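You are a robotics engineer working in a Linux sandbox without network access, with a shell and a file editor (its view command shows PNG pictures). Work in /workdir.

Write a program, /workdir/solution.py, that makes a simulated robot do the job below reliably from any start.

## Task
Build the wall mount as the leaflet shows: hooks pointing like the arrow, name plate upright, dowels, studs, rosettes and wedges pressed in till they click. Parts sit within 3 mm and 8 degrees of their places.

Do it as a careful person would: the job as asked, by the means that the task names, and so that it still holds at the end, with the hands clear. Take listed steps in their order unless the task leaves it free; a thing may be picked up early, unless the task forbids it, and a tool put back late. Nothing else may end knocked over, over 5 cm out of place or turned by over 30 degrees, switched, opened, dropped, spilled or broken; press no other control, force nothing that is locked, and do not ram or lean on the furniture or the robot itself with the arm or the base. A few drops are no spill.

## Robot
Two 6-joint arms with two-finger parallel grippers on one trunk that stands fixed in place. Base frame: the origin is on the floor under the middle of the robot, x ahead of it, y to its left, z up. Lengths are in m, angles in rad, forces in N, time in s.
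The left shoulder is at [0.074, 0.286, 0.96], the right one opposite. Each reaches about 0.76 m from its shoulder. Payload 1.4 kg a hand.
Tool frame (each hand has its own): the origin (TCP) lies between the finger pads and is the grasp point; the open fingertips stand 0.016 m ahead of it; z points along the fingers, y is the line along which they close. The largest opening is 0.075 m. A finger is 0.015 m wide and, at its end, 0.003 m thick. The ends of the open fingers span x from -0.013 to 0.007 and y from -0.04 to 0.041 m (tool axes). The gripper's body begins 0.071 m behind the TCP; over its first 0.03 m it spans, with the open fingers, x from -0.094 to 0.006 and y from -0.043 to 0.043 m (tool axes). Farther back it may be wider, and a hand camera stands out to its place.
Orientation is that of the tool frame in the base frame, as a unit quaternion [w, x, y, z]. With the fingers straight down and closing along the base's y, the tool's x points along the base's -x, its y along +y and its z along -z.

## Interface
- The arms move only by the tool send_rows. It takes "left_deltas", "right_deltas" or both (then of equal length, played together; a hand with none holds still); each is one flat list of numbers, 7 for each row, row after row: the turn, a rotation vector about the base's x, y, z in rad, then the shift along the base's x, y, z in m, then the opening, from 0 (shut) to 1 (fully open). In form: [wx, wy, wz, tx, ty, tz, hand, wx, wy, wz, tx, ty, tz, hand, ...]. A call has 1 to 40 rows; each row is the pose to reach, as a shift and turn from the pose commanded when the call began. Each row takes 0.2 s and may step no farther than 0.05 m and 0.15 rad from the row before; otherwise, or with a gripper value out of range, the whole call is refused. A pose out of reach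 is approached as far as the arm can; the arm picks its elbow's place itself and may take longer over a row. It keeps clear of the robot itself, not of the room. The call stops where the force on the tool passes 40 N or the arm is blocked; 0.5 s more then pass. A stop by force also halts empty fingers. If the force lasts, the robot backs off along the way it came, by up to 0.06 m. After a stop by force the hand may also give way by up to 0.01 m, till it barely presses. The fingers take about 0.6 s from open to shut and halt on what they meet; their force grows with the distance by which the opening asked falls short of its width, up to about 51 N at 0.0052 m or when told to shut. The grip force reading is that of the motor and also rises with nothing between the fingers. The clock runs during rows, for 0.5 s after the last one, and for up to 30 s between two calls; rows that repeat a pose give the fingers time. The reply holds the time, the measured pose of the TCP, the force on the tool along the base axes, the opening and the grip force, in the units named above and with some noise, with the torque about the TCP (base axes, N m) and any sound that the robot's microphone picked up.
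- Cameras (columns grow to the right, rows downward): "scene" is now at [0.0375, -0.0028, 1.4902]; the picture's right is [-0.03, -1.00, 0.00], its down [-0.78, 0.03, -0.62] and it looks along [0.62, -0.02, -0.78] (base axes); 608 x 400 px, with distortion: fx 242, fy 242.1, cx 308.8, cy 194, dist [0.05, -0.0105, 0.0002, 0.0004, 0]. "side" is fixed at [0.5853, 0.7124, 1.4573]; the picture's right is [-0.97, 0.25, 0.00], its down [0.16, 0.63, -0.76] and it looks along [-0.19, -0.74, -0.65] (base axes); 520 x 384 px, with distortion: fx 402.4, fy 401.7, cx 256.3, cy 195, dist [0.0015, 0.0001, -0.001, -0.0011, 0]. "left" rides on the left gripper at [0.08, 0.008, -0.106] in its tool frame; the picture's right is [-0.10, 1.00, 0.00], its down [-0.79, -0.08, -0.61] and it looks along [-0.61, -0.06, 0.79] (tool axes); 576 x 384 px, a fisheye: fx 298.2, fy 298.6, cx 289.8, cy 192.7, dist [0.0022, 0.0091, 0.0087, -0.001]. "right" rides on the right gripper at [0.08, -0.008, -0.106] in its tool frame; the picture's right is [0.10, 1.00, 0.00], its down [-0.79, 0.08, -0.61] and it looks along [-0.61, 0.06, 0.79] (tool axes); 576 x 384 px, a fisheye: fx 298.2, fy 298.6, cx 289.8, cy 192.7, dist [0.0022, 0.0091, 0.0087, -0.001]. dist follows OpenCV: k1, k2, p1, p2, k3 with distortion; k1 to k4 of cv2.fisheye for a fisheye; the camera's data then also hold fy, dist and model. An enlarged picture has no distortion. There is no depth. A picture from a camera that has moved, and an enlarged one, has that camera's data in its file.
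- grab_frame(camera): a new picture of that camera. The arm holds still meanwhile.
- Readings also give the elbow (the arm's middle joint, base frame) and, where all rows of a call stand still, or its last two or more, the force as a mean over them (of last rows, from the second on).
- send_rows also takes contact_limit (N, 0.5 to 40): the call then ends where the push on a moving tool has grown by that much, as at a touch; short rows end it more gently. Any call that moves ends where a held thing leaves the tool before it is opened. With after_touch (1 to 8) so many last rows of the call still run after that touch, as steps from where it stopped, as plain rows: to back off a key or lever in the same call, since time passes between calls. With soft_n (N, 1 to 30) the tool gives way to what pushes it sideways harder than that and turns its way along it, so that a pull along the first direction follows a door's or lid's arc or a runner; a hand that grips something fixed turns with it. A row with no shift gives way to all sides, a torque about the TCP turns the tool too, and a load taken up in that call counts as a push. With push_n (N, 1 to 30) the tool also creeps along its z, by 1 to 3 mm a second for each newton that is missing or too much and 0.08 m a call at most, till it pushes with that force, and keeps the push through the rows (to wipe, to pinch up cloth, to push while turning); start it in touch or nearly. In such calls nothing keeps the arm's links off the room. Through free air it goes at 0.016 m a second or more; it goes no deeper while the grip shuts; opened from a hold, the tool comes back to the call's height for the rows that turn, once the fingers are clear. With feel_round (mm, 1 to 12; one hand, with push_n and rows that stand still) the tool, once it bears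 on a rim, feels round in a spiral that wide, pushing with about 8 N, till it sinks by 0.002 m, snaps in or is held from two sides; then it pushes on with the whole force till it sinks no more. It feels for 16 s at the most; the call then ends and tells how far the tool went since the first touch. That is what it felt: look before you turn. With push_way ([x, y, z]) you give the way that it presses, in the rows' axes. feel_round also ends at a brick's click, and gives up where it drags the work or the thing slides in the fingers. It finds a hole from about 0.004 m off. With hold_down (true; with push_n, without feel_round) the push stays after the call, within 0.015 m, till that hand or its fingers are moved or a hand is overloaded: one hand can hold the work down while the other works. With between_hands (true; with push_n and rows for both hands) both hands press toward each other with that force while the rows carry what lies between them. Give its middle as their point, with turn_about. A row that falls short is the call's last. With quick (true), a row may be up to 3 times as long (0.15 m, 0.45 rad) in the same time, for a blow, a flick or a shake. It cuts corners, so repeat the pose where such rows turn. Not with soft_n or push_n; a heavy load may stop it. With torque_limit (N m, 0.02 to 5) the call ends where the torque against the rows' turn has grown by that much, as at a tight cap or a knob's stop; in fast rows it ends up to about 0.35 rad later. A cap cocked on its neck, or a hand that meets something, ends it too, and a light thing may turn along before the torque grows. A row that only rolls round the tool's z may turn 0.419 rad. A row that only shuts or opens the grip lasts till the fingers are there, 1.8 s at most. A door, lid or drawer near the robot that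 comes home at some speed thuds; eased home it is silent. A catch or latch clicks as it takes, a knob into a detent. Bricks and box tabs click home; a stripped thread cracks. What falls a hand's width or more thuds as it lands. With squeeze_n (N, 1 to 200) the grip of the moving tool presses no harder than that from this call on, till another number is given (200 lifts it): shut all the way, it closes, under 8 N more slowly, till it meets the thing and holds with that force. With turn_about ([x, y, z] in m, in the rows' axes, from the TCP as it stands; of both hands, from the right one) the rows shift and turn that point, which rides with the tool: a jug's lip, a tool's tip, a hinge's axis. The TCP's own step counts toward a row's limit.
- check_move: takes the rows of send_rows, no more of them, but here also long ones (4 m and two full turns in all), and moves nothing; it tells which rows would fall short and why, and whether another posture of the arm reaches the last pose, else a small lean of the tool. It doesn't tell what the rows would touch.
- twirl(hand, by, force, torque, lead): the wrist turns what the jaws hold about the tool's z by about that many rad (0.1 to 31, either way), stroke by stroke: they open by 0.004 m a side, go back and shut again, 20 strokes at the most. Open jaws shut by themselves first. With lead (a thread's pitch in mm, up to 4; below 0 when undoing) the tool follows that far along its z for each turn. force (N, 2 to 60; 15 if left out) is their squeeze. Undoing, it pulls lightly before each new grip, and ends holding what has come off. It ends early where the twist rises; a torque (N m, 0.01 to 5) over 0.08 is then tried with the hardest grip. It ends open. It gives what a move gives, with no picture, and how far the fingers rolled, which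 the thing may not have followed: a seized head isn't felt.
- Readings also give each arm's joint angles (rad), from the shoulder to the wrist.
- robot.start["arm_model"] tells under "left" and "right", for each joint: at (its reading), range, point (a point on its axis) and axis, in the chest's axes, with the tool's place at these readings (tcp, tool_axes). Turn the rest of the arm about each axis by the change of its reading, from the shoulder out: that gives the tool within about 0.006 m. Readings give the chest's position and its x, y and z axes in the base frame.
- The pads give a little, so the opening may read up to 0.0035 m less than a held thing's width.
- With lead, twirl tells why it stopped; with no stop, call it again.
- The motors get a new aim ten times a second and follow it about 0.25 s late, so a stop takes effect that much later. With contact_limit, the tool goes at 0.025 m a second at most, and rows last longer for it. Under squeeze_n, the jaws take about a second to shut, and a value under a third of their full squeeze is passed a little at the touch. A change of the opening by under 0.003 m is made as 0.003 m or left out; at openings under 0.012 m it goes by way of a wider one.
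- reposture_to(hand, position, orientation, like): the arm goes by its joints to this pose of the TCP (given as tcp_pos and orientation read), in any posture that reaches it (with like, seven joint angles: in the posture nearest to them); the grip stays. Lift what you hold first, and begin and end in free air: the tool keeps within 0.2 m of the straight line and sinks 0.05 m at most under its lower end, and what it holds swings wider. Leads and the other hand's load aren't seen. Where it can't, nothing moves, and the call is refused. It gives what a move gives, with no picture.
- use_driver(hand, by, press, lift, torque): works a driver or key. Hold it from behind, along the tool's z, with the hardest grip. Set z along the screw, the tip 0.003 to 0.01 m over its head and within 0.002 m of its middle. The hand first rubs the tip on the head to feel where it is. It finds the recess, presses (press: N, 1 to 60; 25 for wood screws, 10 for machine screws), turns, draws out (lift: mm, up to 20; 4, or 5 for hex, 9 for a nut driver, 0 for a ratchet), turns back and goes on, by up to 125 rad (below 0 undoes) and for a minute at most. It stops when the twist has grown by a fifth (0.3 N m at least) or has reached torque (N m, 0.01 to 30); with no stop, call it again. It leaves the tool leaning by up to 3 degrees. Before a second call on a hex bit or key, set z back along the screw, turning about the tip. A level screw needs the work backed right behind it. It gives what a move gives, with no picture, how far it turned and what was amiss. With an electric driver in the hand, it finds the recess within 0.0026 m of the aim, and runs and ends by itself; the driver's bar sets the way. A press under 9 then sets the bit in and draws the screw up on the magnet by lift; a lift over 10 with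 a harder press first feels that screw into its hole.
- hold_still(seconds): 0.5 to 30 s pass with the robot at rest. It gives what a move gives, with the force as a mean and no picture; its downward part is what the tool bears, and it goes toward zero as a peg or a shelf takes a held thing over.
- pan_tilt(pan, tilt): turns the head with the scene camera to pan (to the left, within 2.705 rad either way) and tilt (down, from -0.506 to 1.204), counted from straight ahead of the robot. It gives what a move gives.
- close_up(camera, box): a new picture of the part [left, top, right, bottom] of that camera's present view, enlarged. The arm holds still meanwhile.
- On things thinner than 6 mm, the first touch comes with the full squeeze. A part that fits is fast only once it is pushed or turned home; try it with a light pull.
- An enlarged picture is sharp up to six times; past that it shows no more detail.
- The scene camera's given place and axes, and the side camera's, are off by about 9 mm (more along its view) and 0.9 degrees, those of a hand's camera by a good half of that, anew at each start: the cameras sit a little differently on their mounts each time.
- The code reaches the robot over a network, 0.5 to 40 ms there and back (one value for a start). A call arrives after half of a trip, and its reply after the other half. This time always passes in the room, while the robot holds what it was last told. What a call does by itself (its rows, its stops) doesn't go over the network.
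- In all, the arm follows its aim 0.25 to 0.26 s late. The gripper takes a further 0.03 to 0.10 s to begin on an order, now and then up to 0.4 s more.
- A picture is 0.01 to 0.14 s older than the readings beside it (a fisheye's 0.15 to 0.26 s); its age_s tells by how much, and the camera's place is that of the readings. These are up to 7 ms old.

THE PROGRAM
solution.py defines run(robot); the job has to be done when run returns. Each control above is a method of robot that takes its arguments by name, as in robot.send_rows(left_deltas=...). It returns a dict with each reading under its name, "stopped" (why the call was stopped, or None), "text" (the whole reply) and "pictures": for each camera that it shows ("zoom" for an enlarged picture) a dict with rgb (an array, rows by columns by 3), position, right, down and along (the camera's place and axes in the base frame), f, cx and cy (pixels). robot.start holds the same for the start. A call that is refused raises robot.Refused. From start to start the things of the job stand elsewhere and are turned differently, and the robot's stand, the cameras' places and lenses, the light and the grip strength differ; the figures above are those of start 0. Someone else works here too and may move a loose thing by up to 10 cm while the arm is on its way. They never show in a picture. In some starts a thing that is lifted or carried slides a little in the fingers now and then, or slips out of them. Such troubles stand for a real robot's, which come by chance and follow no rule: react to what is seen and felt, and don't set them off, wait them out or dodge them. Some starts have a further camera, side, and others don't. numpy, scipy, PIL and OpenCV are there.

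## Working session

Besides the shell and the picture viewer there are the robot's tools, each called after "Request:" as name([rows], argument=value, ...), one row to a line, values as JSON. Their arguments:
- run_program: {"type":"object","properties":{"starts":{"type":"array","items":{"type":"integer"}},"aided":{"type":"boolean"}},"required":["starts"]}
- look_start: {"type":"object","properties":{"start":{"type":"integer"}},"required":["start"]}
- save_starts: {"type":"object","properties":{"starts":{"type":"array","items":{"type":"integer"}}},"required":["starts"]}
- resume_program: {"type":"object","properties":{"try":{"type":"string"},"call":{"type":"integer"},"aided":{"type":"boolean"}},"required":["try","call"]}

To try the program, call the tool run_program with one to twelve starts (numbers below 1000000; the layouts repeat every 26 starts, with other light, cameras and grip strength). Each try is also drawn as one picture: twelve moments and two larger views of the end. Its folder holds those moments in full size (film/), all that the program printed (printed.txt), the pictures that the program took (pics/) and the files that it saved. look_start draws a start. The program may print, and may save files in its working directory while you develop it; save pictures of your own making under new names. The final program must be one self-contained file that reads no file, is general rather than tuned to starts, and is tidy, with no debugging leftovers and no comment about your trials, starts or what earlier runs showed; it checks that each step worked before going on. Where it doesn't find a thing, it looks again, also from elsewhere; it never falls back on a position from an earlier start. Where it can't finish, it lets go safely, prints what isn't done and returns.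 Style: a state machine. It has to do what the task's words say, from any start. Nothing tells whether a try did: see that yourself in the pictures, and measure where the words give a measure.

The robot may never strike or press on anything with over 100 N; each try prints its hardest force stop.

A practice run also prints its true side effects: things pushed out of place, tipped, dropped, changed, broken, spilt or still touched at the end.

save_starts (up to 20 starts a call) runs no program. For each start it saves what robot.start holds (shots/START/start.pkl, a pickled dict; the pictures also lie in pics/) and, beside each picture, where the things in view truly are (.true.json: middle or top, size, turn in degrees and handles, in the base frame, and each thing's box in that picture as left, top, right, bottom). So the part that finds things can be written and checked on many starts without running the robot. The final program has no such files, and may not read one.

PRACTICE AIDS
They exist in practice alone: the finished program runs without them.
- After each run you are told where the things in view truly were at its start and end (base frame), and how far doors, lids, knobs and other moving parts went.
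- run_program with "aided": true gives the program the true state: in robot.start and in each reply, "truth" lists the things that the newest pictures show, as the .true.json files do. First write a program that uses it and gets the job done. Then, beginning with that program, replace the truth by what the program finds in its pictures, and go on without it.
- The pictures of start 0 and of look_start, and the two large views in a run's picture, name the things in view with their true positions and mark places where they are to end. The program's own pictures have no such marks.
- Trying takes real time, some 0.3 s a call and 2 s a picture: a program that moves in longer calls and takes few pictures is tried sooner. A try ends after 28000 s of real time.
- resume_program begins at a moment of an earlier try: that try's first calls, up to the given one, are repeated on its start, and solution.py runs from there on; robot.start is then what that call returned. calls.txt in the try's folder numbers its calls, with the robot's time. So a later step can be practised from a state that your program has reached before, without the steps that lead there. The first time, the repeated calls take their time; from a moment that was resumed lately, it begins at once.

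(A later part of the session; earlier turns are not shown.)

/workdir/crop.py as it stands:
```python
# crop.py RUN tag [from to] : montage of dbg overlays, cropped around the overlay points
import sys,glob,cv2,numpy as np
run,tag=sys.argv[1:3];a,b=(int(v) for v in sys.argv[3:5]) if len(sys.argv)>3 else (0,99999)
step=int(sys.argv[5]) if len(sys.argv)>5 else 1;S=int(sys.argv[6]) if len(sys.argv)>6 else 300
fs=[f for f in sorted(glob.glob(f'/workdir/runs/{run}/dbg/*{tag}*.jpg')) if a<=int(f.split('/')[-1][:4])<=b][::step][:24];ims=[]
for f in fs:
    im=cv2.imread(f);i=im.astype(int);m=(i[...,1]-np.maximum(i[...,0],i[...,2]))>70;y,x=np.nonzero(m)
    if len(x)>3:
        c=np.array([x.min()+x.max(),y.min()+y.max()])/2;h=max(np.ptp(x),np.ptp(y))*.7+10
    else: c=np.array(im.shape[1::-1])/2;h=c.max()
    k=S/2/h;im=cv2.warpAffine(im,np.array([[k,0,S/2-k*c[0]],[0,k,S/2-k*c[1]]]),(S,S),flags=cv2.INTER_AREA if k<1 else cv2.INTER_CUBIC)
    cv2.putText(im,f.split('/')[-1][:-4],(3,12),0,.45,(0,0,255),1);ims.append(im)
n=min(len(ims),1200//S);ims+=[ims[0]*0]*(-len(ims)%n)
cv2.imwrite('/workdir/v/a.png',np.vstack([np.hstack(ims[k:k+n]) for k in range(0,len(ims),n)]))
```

View /workdir/runs/014_start45/film.png

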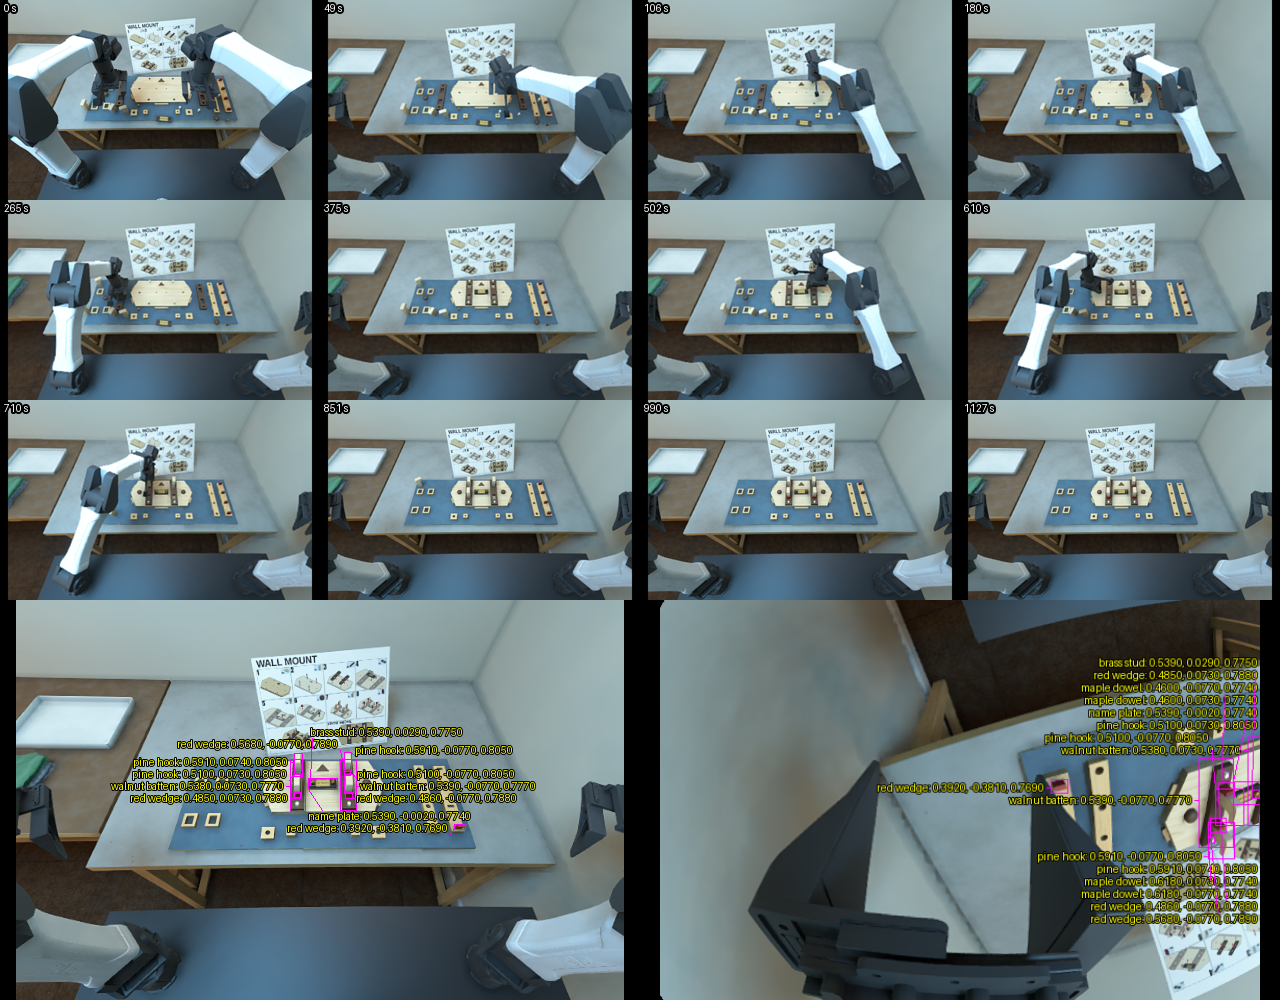

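```bash
cd /workdir; python3 crop.py 014_start37 held 540 720 1 240;  W=150 ./lg 014_start37 'NR>=556 && NR<=597' | grep -v "^tray at\|^guide"
```

```text
== RELEASE wedge 1324 s, cpu 103, 438 MB
== CHECK wedge 1326 s, cpu 103, 438 MB
refit wedge [-0.2 0.0 0.0 | 0.1 -0.7 -0.2] 46 0.93 at [-53.6 -75.5  19.3]
placed wedge [-0.1 -0.5 0.3 | 0.0 -0.3 0.1] clicked
== SURVEY wedge 1329 s, cpu 103, 438 MB
== PLAN None 1337 s, cpu 105, 438 MB
route wedge 2.0 [(np.int64(1), [-54.0, 75.0, 19.0], 1.0)]
plan right 2.0 width 18.0 ('+40/-0', 7.0, array([ -75. , -378.2,    0. ])) ('+40/-0', 4.5, array([-53.5,  75. ,  19. ])) grip [-12.95    0.     40.969
== APPROACH wedge 1338 s, cpu 105, 438 MB
refit wedge [0.6 0.3 0.4 | 0.0 -1.3 0.4] 48 0.791 at [ -74.4 -377.9    0.4]
refit wedge [-0.5 -0.1 0.2 | -0.1 0.1 -0.1] 48 0.963 at [ -74.9 -377.9    0.6]
== GRASP wedge 1349 s, cpu 106, 438 MB
miss [-3.5 -1.6 -0.4 | 0.4 0.1 0.1]
miss [0.7 0.9 -0.1 | 0.4 -0.1 0.3]
  slid? [-0.1 -1.5 1.0 | -2.6 0.2 -0.8] 0.766 [-0.5 -1.5 1.1 | -2.6 0.2 -0.8] 0.824
held [-0.4 -1.5 -1.2 | 2.5 0.3 -1.1] 0.824 at [ -76.  -377.8    1.1] axis [-0.7  2.5]
== CARRY wedge 1358 s, cpu 107, 438 MB
== ALIGN wedge 1368 s, cpu 107, 438 MB
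held [0.2 0.1 -0.1 | -0.1 0.2 -0.0] 0.724 at [-60.   74.2  48.6] axis [-0.1  0.3]
miss [-5.4 -0.8 12.6 | -0.3 -0.1 0.2]
  slid? [0.2 0.1 -0.1 | 0.3 -0.0 0.1] 0.532 [-2.1 -0.0 0.7 | -0.1 8.1 -0.2] 0.582
held [1.1 0.0 -1.9 | 0.4 8.1 0.4] 0.582 at [-57.2  74.7  38.9] axis [7.8 0.3]
release at [-53.5  75.   19. ] +49/1 True
== CARRY wedge 1379 s, cpu 109, 438 MB
== ALIGN wedge 1386 s, cpu 109, 438 MB
  slid? [-0.1 0.0 0.0 | -0.1 0.4 -0.5] 0.6 [2.1 0.0 -0.4 | 0.1 -8.1 -1.1] 0.718
held [-1.1 -0.0 1.9 | 0.6 -8.2 0.4] 0.718 at [-57.3  74.2  45.5] axis [-8.2  0. ]
release at [28.5 75.  28. ] +41/2 True
== CARRY wedge 1389 s, cpu 110, 438 MB
== ALIGN wedge 1394 s, cpu 110, 438 MB
held [0.1 0.4 0.0 | -0.8 0.1 0.2] 0.761 at [23.5 74.3 47.2] axis [-0.4 -0.4]
miss [-3.9 -0.8 11.2 | 0.4 -0.4 -0.2]
  slid? [0.0 0.0 0.0 | 0.0 0.0 0.0] 0.0 [0.0 0.0 0.0 | 0.0 0.0 0.0] 0.0
held [0.0 0.0 -0.0 | -0.0 -0.0 -0.0] 0.0 at [25.8 75.5 33.5] axis [0.2 0.2]
SAY align: the wedge does not show in the fingers as it should
== RECOVER wedge 1403 s, cpu 110, 438 MB
release at [-145. -378.    0.] +41/2 False
== CARRY wedge 1404 s, cpu 111, 438 MB
== ALIGN wedge 1415 s, cpu 111, 438 MB
```

```bash
cd /workdir && ls && wc -l src/*.py
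```

```text
build.py
crop.py
ed.py
exp
kin.py
lg
lib.py
limit.txt
mont.py
ortho.py
pics
py
runs
shots
solution.py
src
start0
truth.py
v
    17 src/00_head.py
    74 src/05_dev.py
    69 src/10_poses.py
   180 src/20_shapes.py
   218 src/30_views.py
    79 src/40_tray.py
   102 src/42_parts.py
    52 src/43_relief.py
    93 src/45_gripper.py
   134 src/46_grips.py
   166 src/50_arms.py
   297 src/55_finding.py
   210 src/58_planning.py
   212 src/60_rig.py
    49 src/62_holding.py
    81 src/65_bench.py
   427 src/70_job.py
  2460 total
```

```bash
cd /workdir && cat src/70_job.py
```

```text
# ---------------------------------------------------------------- the job

State = enum.Enum("State", "PREPARE CALIBRATE SURVEY SEARCH PLAN APPROACH GRASP CARRY ALIGN ENTER PUSH RELEASE CHECK "
                           "PRESS RECOVER INSPECT FINISH")
# Tool poses of the left hand from which its camera sees the tray: place, yaw and tilt in degrees.
CALIBRATION_POSES = [((-0.1, 0.1, 0.17), 0, 35), ((-0.08, 0.12, 0.15), -80, 10), ((-0.12, 0, 0.16), -30, 20),
                     ((-0.1, 0.25, 0.15), 60, 15), ((-0.05, 0.3, 0.14), 0, 30)]
SEARCH_POSES = [((-0.02, 0.1, 0.2), 0, 0), ((0, 0.36, 0.2), 0, 0), ((0.1, 0.3, 0.2), 0, 15),
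                ((-0.1, 0.2, 0.2), -80, 0), ((-0.1, 0.45, 0.2), 60, 0)]
MOST_TROUBLES = 40
MOST_LAG = np.repeat([6 * MM, 1.5 * DEG], 3)


class Job:
    """The state machine. Each state is a method that returns the next state; a Trouble leads to RECOVER."""

    def __init__(self, robot):
        self.rig = Rig(robot)
        self.troubles = (Trouble, robot.Refused)
        self.troubles = Exception  # dev
        self.bench = None
        self.arm = self.part = self.transfer = self.target = self.held = None
        self.counts = Counter()

    def run(self):
        state = State.PREPARE
        state = resumed(self, state)  # dev
        while state:
            log("==", state.name, self.part and self.part.kind.name, "%.0f s, cpu %.0f, %d MB" % (time.time() - STARTED, time.process_time(), __import__("resource").getrusage(0).ru_maxrss / 1000))  # dev
            checkpoint(self, state)  # dev
            try:
                state = getattr(self, state.name.lower())()
            except self.troubles as trouble:
                print(f"{state.name.lower()}: {trouble}")
                if not isinstance(trouble, Trouble): log("CRASH", __import__("traceback").format_exc())  # dev
                self.counts["troubles"] += 1
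                worn_out = self.counts["troubles"] > MOST_TROUBLES + 5 or self.bench is None
                state = None if state is State.FINISH else State.FINISH if worn_out else State.RECOVER

    # ------------------------------------------------------------ looking

    def look(self, pressing=False):
        held = [] if self.held is None else [(self.part.kind.shape, self.held)]
        return self.rig.look(self.arm, self.bench.things(self.part if held else None), held, pressing)

    def tool_in(self, view):
        return view.pose @ inverse(self.arm.mount)

    def hiding(self, view, part):
        """What may hide a part in a view of the hand's camera."""
        near = [other for other in self.bench.parts if other is not part
                and np.linalg.norm(other.middle - view.eye) < np.linalg.norm(part.middle - view.eye) + 0.1]
        return [(gripper_shape(round(self.arm.gap / MM)), self.tool_in(view)), (TRAY, np.eye(4)), *shapes_of(near)]

    def refit(self, part, wide, moves, earlier=()):
        """Fits a part that stands by itself to a view of the hand's camera. Returns the pose and its support."""
        shape, others = part.kind.shape, self.hiding(wide, part)
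        close = self.rig.look_closely(self.arm, wide, part)
        T, _ = fit_pose([close], shape, part.pose, moves, others, (5 * MM, 2 * MM))
        T, _ = fit_pose([*earlier, close], shape, T, moves, others, FINE[1:3])
        T, weights = fit_pose([close], shape, T, moves * 0.1, others, FINE[2:3])
        log("refit", part.kind.name, short(difference(T, part.pose)), len(weights), weights.mean(), "at", (T[:3, 3] / MM).round(1))  # dev
        snap("refit", close, [(shape, T)], others=others)  # dev
        return T, weights.sum() / (len(weights) + 3)

    def look_at_held(self, pressing=False):
        """Finds the part in the fingers anew and sets its pose. Returns the wide view."""
        if not self.holding():
            raise Trouble(f"the fingers are {self.arm.gap / MM:.1f} mm apart, which is not the part's width")
        view, part = self.look(pressing), self.part
        tool = self.tool_in(view)
        part.pose = tool @ self.held
        close, others = self.rig.look_closely(self.arm, view, part), self.hiding(view, part)
        T, support = fit_in_fingers(close, part.kind.shape, part.pose, tool, others)
        log("held", short(difference(inverse(tool) @ T, self.held)), support, "at", (T[:3, 3] / MM).round(1), "axis", (T[:2, 2] / DEG).round(1))  # dev
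        snap("held", close, [(part.kind.shape, T)], others=others)  # dev
        if support > 0.35:
            part.pose, self.held = T, inverse(tool) @ T
        elif not pressing:
            raise Trouble(f"the {part.kind.name} does not show in the fingers as it should")
        return view

    def holding(self):
        """Whether the fingers stand as far apart as the part is wide."""
        return abs(self.arm.gap + 1.5 * MM - self.transfer.width) < 3 * MM

    def lookouts(self, arm, poses):
        """Takes the arm to each of these poses in turn, and yields its camera's view."""
        self.take(arm)
        arm.opening, relief = 1.0, self.bench.relief()
        for (x, y, z), yaw, tilt in poses:
            T = tool_pose((x, y * arm.side, z), yaw * DEG * arm.side, tilt * DEG)
            self.rig.travel(arm, arm.within_reach(T), relief)
            if not arm.mount_known:
                self.rig.find_fingers(arm)
            if arm.mount_known:
                yield self.look()

    def take(self, arm):
        """Makes this the working arm, with the other one out of its way."""
        self.arm = arm
        for other in self.rig.arms:
            if other is not arm:
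                self.rig.park(other, self.bench.relief)

    def take_stock(self, view, around, reach):
        """Takes stock of the parts within that distance of a point, by a view of the hand's camera."""
        flat = mosaic([view], *(around[:2, None] + (-reach, reach)), grain=0.5 * MM)
        self.bench.take_stock(flat, [(gripper_shape(round(self.arm.gap / MM)), self.tool_in(view))])

    # ------------------------------------------------------------ states

    def prepare(self):
        for arm in self.rig.arms:
            self.rig.follow(arm, [arm.parked])
        for pan, tilt in ((0.0, 1.0), (0.1, 0.9), (-0.1, 1.1)):
            self.rig.call("pan_tilt", pan=pan, tilt=tilt)
            if self.rig.find_tray():
                self.bench = Bench(self.rig.arms[0].base, find_leaflet(self.rig.head))
                return State.SURVEY
        raise Trouble("the tray is not to be seen")

    def survey(self):
        self.part = None
        self.take(None)
        self.bench.take_stock(self.rig.overview())
        return State.PLAN if all(arm.calibrated for arm in self.rig.arms) else State.CALIBRATE

    def calibrate(self):
        for arm in self.rig.arms:
            for _ in self.lookouts(arm, CALIBRATION_POSES * 2):
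                if arm.calibrated:
                    break
            if not arm.calibrated:
                raise Trouble(f"the {arm.hand} hand's camera does not find the tray or the fingers")
        return State.PLAN

    def search(self):
        kind = self.bench.open_places()[0].kind
        for arm in self.rig.arms:
            for view in self.lookouts(arm, SEARCH_POSES):
                self.take_stock(view, arm.tool[:3, 3], 0.25)
                if self.bench.loose(kind):
                    return State.PLAN
        self.counts["searches"] += 1
        print(f"search: no loose {kind.name} is to be seen")
        return State.SURVEY if self.counts["searches"] < 2 else State.FINISH

    def plan(self):
        if self.counts["troubles"] > MOST_TROUBLES:
            return State.FINISH
        self.part = next((part for part in self.bench.parts if part.place and not part.home), None)
        if self.part:
            return State.PRESS
        places = self.bench.open_places()
        if places and give_up(self, places[0].kind): return State.PLAN  # dev
        if not places:
            return State.INSPECT
        if not self.bench.loose(places[0].kind):
            return State.SEARCH
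        self.transfer = self.bench.next_transfer(places, self.rig.arms)
        if self.transfer is None:
            print(f"plan: no hand can bring a {places[0].kind.name} to its place")
            return State.FINISH
        self.part, self.target = self.transfer.part, self.transfer.target
        self.part.pose = self.transfer.source.pose
        log("plan", self.transfer.arm.hand, self.transfer.cost, "width", self.transfer.width / MM, *[(lean(s.tool), s.play / MM, (s.pose[:3, 3] / MM).round(1)) for s in (self.transfer.source, self.target)], "grip", (inverse(self.part.pose) @ self.transfer.source.tool)[:3, 3] / MM)  # dev
        return State.APPROACH

    def approach(self):
        """Comes down to the part in two steps, and finds it anew at each."""
        arm, part, source = self.transfer.arm, self.part, self.transfer.source
        self.take(arm)
        behind = inverse(source.pose) @ source.tool @ pose(-EZ * self.transfer.retreat)
        arm.opening = min((self.transfer.width + 2 * source.play) / FULL_GAP, 1.0)
        T = part.pose @ behind
        self.rig.travel(arm, arm.raised(T, T[2, 3] + 0.05), self.bench.relief())
        view = self.look()
        T, support = self.refit(part, view, resting_moves(part))
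        if support < (0.33 if part.seen_closely else 0.5):
            return self.look_around(view)
        part.pose = T
        place = self.bench.place_taken_by(part)
        if place:
            part.place, self.rig.clicked = place, False
            return State.CHECK
        far, turn = apart(part.pose, source.pose)
        if far > 4 * MM or turn > 8 * DEG:
            self.counts["troubles"] += 0.25
            return State.PLAN
        if self.rig.glide(arm, part.pose @ behind, contact_limit=20):
            raise Trouble("the hand met something above the part")
        T, support = self.refit(part, self.look(), resting_moves(part), [view])
        if support < 0.3 or apart(T, part.pose)[0] > 4 * MM:
            raise Trouble(f"the {part.kind.name} is no longer where it was seen")
        part.pose = T
        return State.GRASP

    def look_around(self, view):
        """Looks for the part in the rest of this view, since it is not where it was taken to be."""
        part, bench = self.part, self.bench
        print(f"The {part.kind.name} is not where it was taken to be.")
        self.counts["troubles"] += 1
        bench.parts.remove(part)
        bench.doubts.append(part)
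        missing = bench.missing(part.kind)
        self.take_stock(view, part.middle, 0.16)
        return State.PLAN if bench.missing(part.kind) < missing else State.SURVEY

    def grasp(self):
        arm, part = self.arm, self.part
        grip = inverse(self.transfer.source.pose) @ self.transfer.source.tool
        goal = part.pose @ grip
        for attempt in range(3):
            if self.rig.creep(arm, goal, -goal[:3, 2] * 7 * MM if attempt else None, contact_limit=15):
                raise Trouble(f"the fingers met something beside the {part.kind.name}")
            self.look()
            miss = apart(arm.tool, goal)[0]
            log("miss", short(difference(arm.tool, goal)))  # dev
            if miss < 1.4 * MM:
                break
            arm.lag = np.clip(difference(arm.aim, arm.tool), -3 * MM, 3 * MM)
        if miss > 3 * MM:
            raise Trouble(f"the fingers stay {miss / MM:.0f} mm short of their place on the {part.kind.name}")
        self.held = pinched(inverse(arm.tool) @ part.pose, grip)
        self.rig.set_gap(arm, 0)
        self.look_at_held(pressing=True)
        return State.CARRY

    def goal(self):
        """The pose in which the held part is to be let go."""
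        place = self.target.place
        return nudged(self.target.pose, self.bench.play_at(place)) if place else self.target.pose

    def over_mouth(self, height):
        """The held part's pose at that height over the one in which it begins to enter."""
        goal, place = self.goal(), self.target.place
        if place:
            return shifted(goal, place.mouth(height)[:3, 3] - self.target.pose[:3, 3])
        depth = -self.bench.relief(self.part).grown(2).clearance(apply(goal, self.part.kind.shape.skin))
        return shifted(goal, EZ * (max(depth, 0) + height))

    def carry(self):
        arm = self.arm
        load = apply(self.held, self.part.kind.shape.skin)
        self.rig.travel(arm, self.over_mouth(14 * MM) @ inverse(self.held), self.bench.relief(self.part),
                        load[::len(load) // 300 + 1], leaving=[arm.raised(arm.tool, arm.tool[2, 3] + 0.022)])
        self.counts["entries"] = 0
        return State.ALIGN

    def align(self):
        """Brings the part down to just over its mouth, steering by the camera."""
        arm, place = self.arm, self.target.place
        sideways = np.cross(EZ, unit(arm.tool[:3, 3] - arm.shoulder))
        back = EZ * 8 * MM + sideways * np.copysign(3 * MM, -sideways[0])
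        for attempt in range(7):
            view = self.look_at_held()
            far, turn = apart(self.target.pose @ inverse(self.held), self.target.tool)
            if far > 3.5 * MM or turn > 4 * DEG:
                return self.choose_release(self.bench.open_places() if place else [])
            if place and place.guide and attempt < 2:
                self.check_guide(self.bench.guide_of(place), view)
            goal = self.over_mouth(3 * MM)
            miss = difference(self.part.pose, goal)
            log("miss", short(miss))  # dev
            if attempt == 6 or attempt and fits_mouth(self.part.kind, miss, (0.85 + 0.15 * attempt) * (1 if place else 2)):
                break
            if attempt:
                arm.lag = np.clip(arm.lag + 0.8 * (difference(arm.aim, arm.tool) - arm.lag), -MOST_LAG, MOST_LAG)
            if self.rig.creep(arm, goal @ inverse(self.held), back, contact_limit=12):
                raise Trouble(f"the hand or the {self.part.kind.name} met something on the way down")
        arm.lag = difference(arm.aim, arm.tool)
        self.rig.clicked = False
        return State.ENTER

    def check_guide(self, guide, view):
        """Finds anew the part through which the held one is to go."""
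        T, weights = fit_pose([view], guide.kind.shape, guide.pose, likely_moves(1 * MM, 1e-5, 1e-4, 1 * DEG),
                              self.hiding(view, guide), (4 * MM, 2 * MM, 0.8 * MM))
        log("guide", guide.kind.name, short(difference(T, guide.place.pose)), len(weights), weights.mean())  # dev
        if len(weights) > 30 and weights.mean() < 0.25:
            raise Trouble(f"the {guide.kind.name} does not show in its place")
        guide.pose = T

    def choose_release(self, places):
        """Plans anew where to let go of the part as it now lies in the fingers."""
        self.target = plan_release(self.transfer, self.held, places, self.bench.surroundings(self.part))
        self.counts["troubles"] += 0.25
        if self.target is None:
            raise Trouble(f"there is no room to put the {self.part.kind.name} down as it is held")
        log("release at", self.target.pose[:3, 3] / MM, lean(self.target.tool), bool(self.target.place))  # dev
        return State.CARRY

    def enter(self):
        """Lowers the part gently as far as it goes without a push, and looks whether it went in."""
        arm, part, place = self.arm, self.part, self.target.place
        rim = place.last_rim if place else self.over_mouth(0)[2, 3]
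        low = max(self.goal()[2, 3], place.pose[2, 3] + 4 * MM if place and place.clicks else -1)
        if rim - low < 3 * MM:
            return State.PUSH
        self.rig.glide(arm, shifted(arm.aim, EZ * (low - MM - part.pose[2, 3])), stride=1.5 * MM, contact_limit=12)
        self.look_at_held(pressing=True)
        if part.pose[2, 3] < rim - 2.2 * MM:
            return State.PUSH
        log("BLOCKED")  # dev
        self.rig.glide(arm, shifted(arm.tool, EZ * (self.over_mouth(10 * MM) - part.pose)[2, 3]), stride=3 * MM)
        self.counts["entries"] += 1
        if self.counts["entries"] > 4:
            raise Trouble(f"the {part.kind.name} does not go in")
        return State.ALIGN

    def push(self):
        """Takes the part all the way down, harder each time until it clicks."""
        place, goal = self.target.place, self.goal()
        clicks = place and place.clicks and goal[2, 3] < place.pose[2, 3] + MM
        self.press_down(goal @ inverse(self.held), clicks)
        self.look_at_held(pressing=True)
        if not (clicks or self.rig.clicked) and self.part.pose[2, 3] > goal[2, 3] + 3 * MM:
            raise Trouble(f"the {self.part.kind.name} stops short")
        return State.RELEASE

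    def press_down(self, tool, clicks):
        for force in (17, 24, 30) if clicks else (2,):
            self.rig.bear(self.arm, tool, force)
            if self.rig.clicked:
                break

    def release(self):
        self.let_go(self.target.play)
        self.part.place = self.target.place
        if self.part.place:
            self.part.pose = self.part.place.nearest(self.part.pose)
        return State.CHECK

    def let_go(self, play):
        """Opens the fingers and draws them back from the part."""
        self.held = None
        self.rig.glide(self.arm, self.arm.tool @ pose(-EZ * self.transfer.retreat), wait=2,
                       opening=min((self.transfer.width + 2 * play) / FULL_GAP, 1.0))

    def check(self):
        """Looks how the part has come to rest."""
        part, place = self.part, self.part.place
        view = self.look()
        T, support = self.refit(part, view, likely_moves(1 * MM, 2 * MM, 2 * DEG, 2 * DEG) if place else resting_moves(part))
        if place and place.clicks and self.rig.clicked:
            log("placed", part.kind.name, short(difference(T, place.pose)), "clicked")  # dev
            part.pose, part.home = place.pose, True
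            return State.SURVEY
        if support < 0.38:
            return self.look_around(view)
        part.pose, part.seen_closely = T, True
        if place and not place.takes(T):
            print(f"The {part.kind.name} is off its place.")
            part.place = None
            self.counts["troubles"] += 1
        elif place:
            part.home = T[2, 3] < place.pose[2, 3] + 1.5 * MM and (not place.clicks or self.counts[place] >= 2)
            log("placed", part.kind.name, short(difference(T, place.pose)), "home", part.home)  # dev
            if not part.home:
                return State.PLAN
        return State.SURVEY

    def press(self):
        """Presses a part home with a fingertip."""
        part, place = self.part, self.part.place
        self.counts[place] += 1
        found = plan_press(part, self.rig.arms, self.bench.surroundings(part)) if self.counts[place] < 6 else None
        if found is None:
            print(f"press: the {part.kind.name} cannot be pressed home")
            return State.FINISH
        arm, gap, down = found
        log("press", arm.hand, lean(down), down[:3, 3] / MM)  # dev
        self.take(arm)
        proud = max(part.pose[2, 3] - place.pose[2, 3], 0)
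        self.rig.travel(arm, shifted(down, EZ * (proud + 0.03)), self.bench.relief())
        self.rig.set_gap(arm, gap)
        goal = shifted(down, EZ * (proud + 3 * MM))
        self.look()
        for _ in range(3):
            self.rig.creep(arm, goal, EZ * 8 * MM, contact_limit=15)
            self.look()
            arm.lag = difference(arm.aim, arm.tool)
            log("miss", short(difference(arm.tool, goal)))  # dev
            if np.linalg.norm((arm.tool - goal)[:2, 3]) < 0.8 * MM:
                break
        self.rig.clicked = False
        self.press_down(down, True)
        self.look(pressing=True)  # dev
        self.rig.glide(arm, shifted(down, EZ * (proud + 0.03)))
        part.pose = shifted(part.pose, -EZ * proud * self.rig.clicked)
        return State.CHECK

    def recover(self):
        """Puts down what the hand holds, or else takes the hand away."""
        arm = self.arm
        if self.transfer and self.part is self.transfer.part:
            self.bench.failures.append(arm.tool)
        if self.held is not None:
            self.counts["recoveries"] += 1
            if self.holding() and self.counts["recoveries"] < 3:
                return self.choose_release([])
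            self.let_go(4 * MM)
        self.counts["recoveries"] = 0
        return State.SURVEY

    def inspect(self):
        """Looks the whole wall mount over with each hand's camera."""
        for arm in self.rig.arms:  # dev
            for view in self.lookouts(arm, [((-0.02, 0.06, 0.15), 0, 10)]):  # dev
                for part in self.bench.parts:  # dev
                    if part.place and part.middle[1] * arm.side > -0.01: log("   final", part.kind.name, short(difference(self.refit(part, view, likely_moves(0.7 * MM, 2 * MM, 2 * DEG, 2 * DEG))[0], part.place.pose)))  # dev
        return State.FINISH

    def finish(self):
        if self.held is not None:
            self.let_go(4 * MM)
        parts = self.bench.parts if self.bench else []
        left = Counter(place.kind.name for place in PLACES if not any(p.place is place and p.home for p in parts))
        print("Not done: " + ", ".join(f"{count} x {name}" for name, count in left.items()) if left else "Done.")
        if self.bench:
            self.take(None)
        return None


def run(robot):
    Job(robot).run()
```

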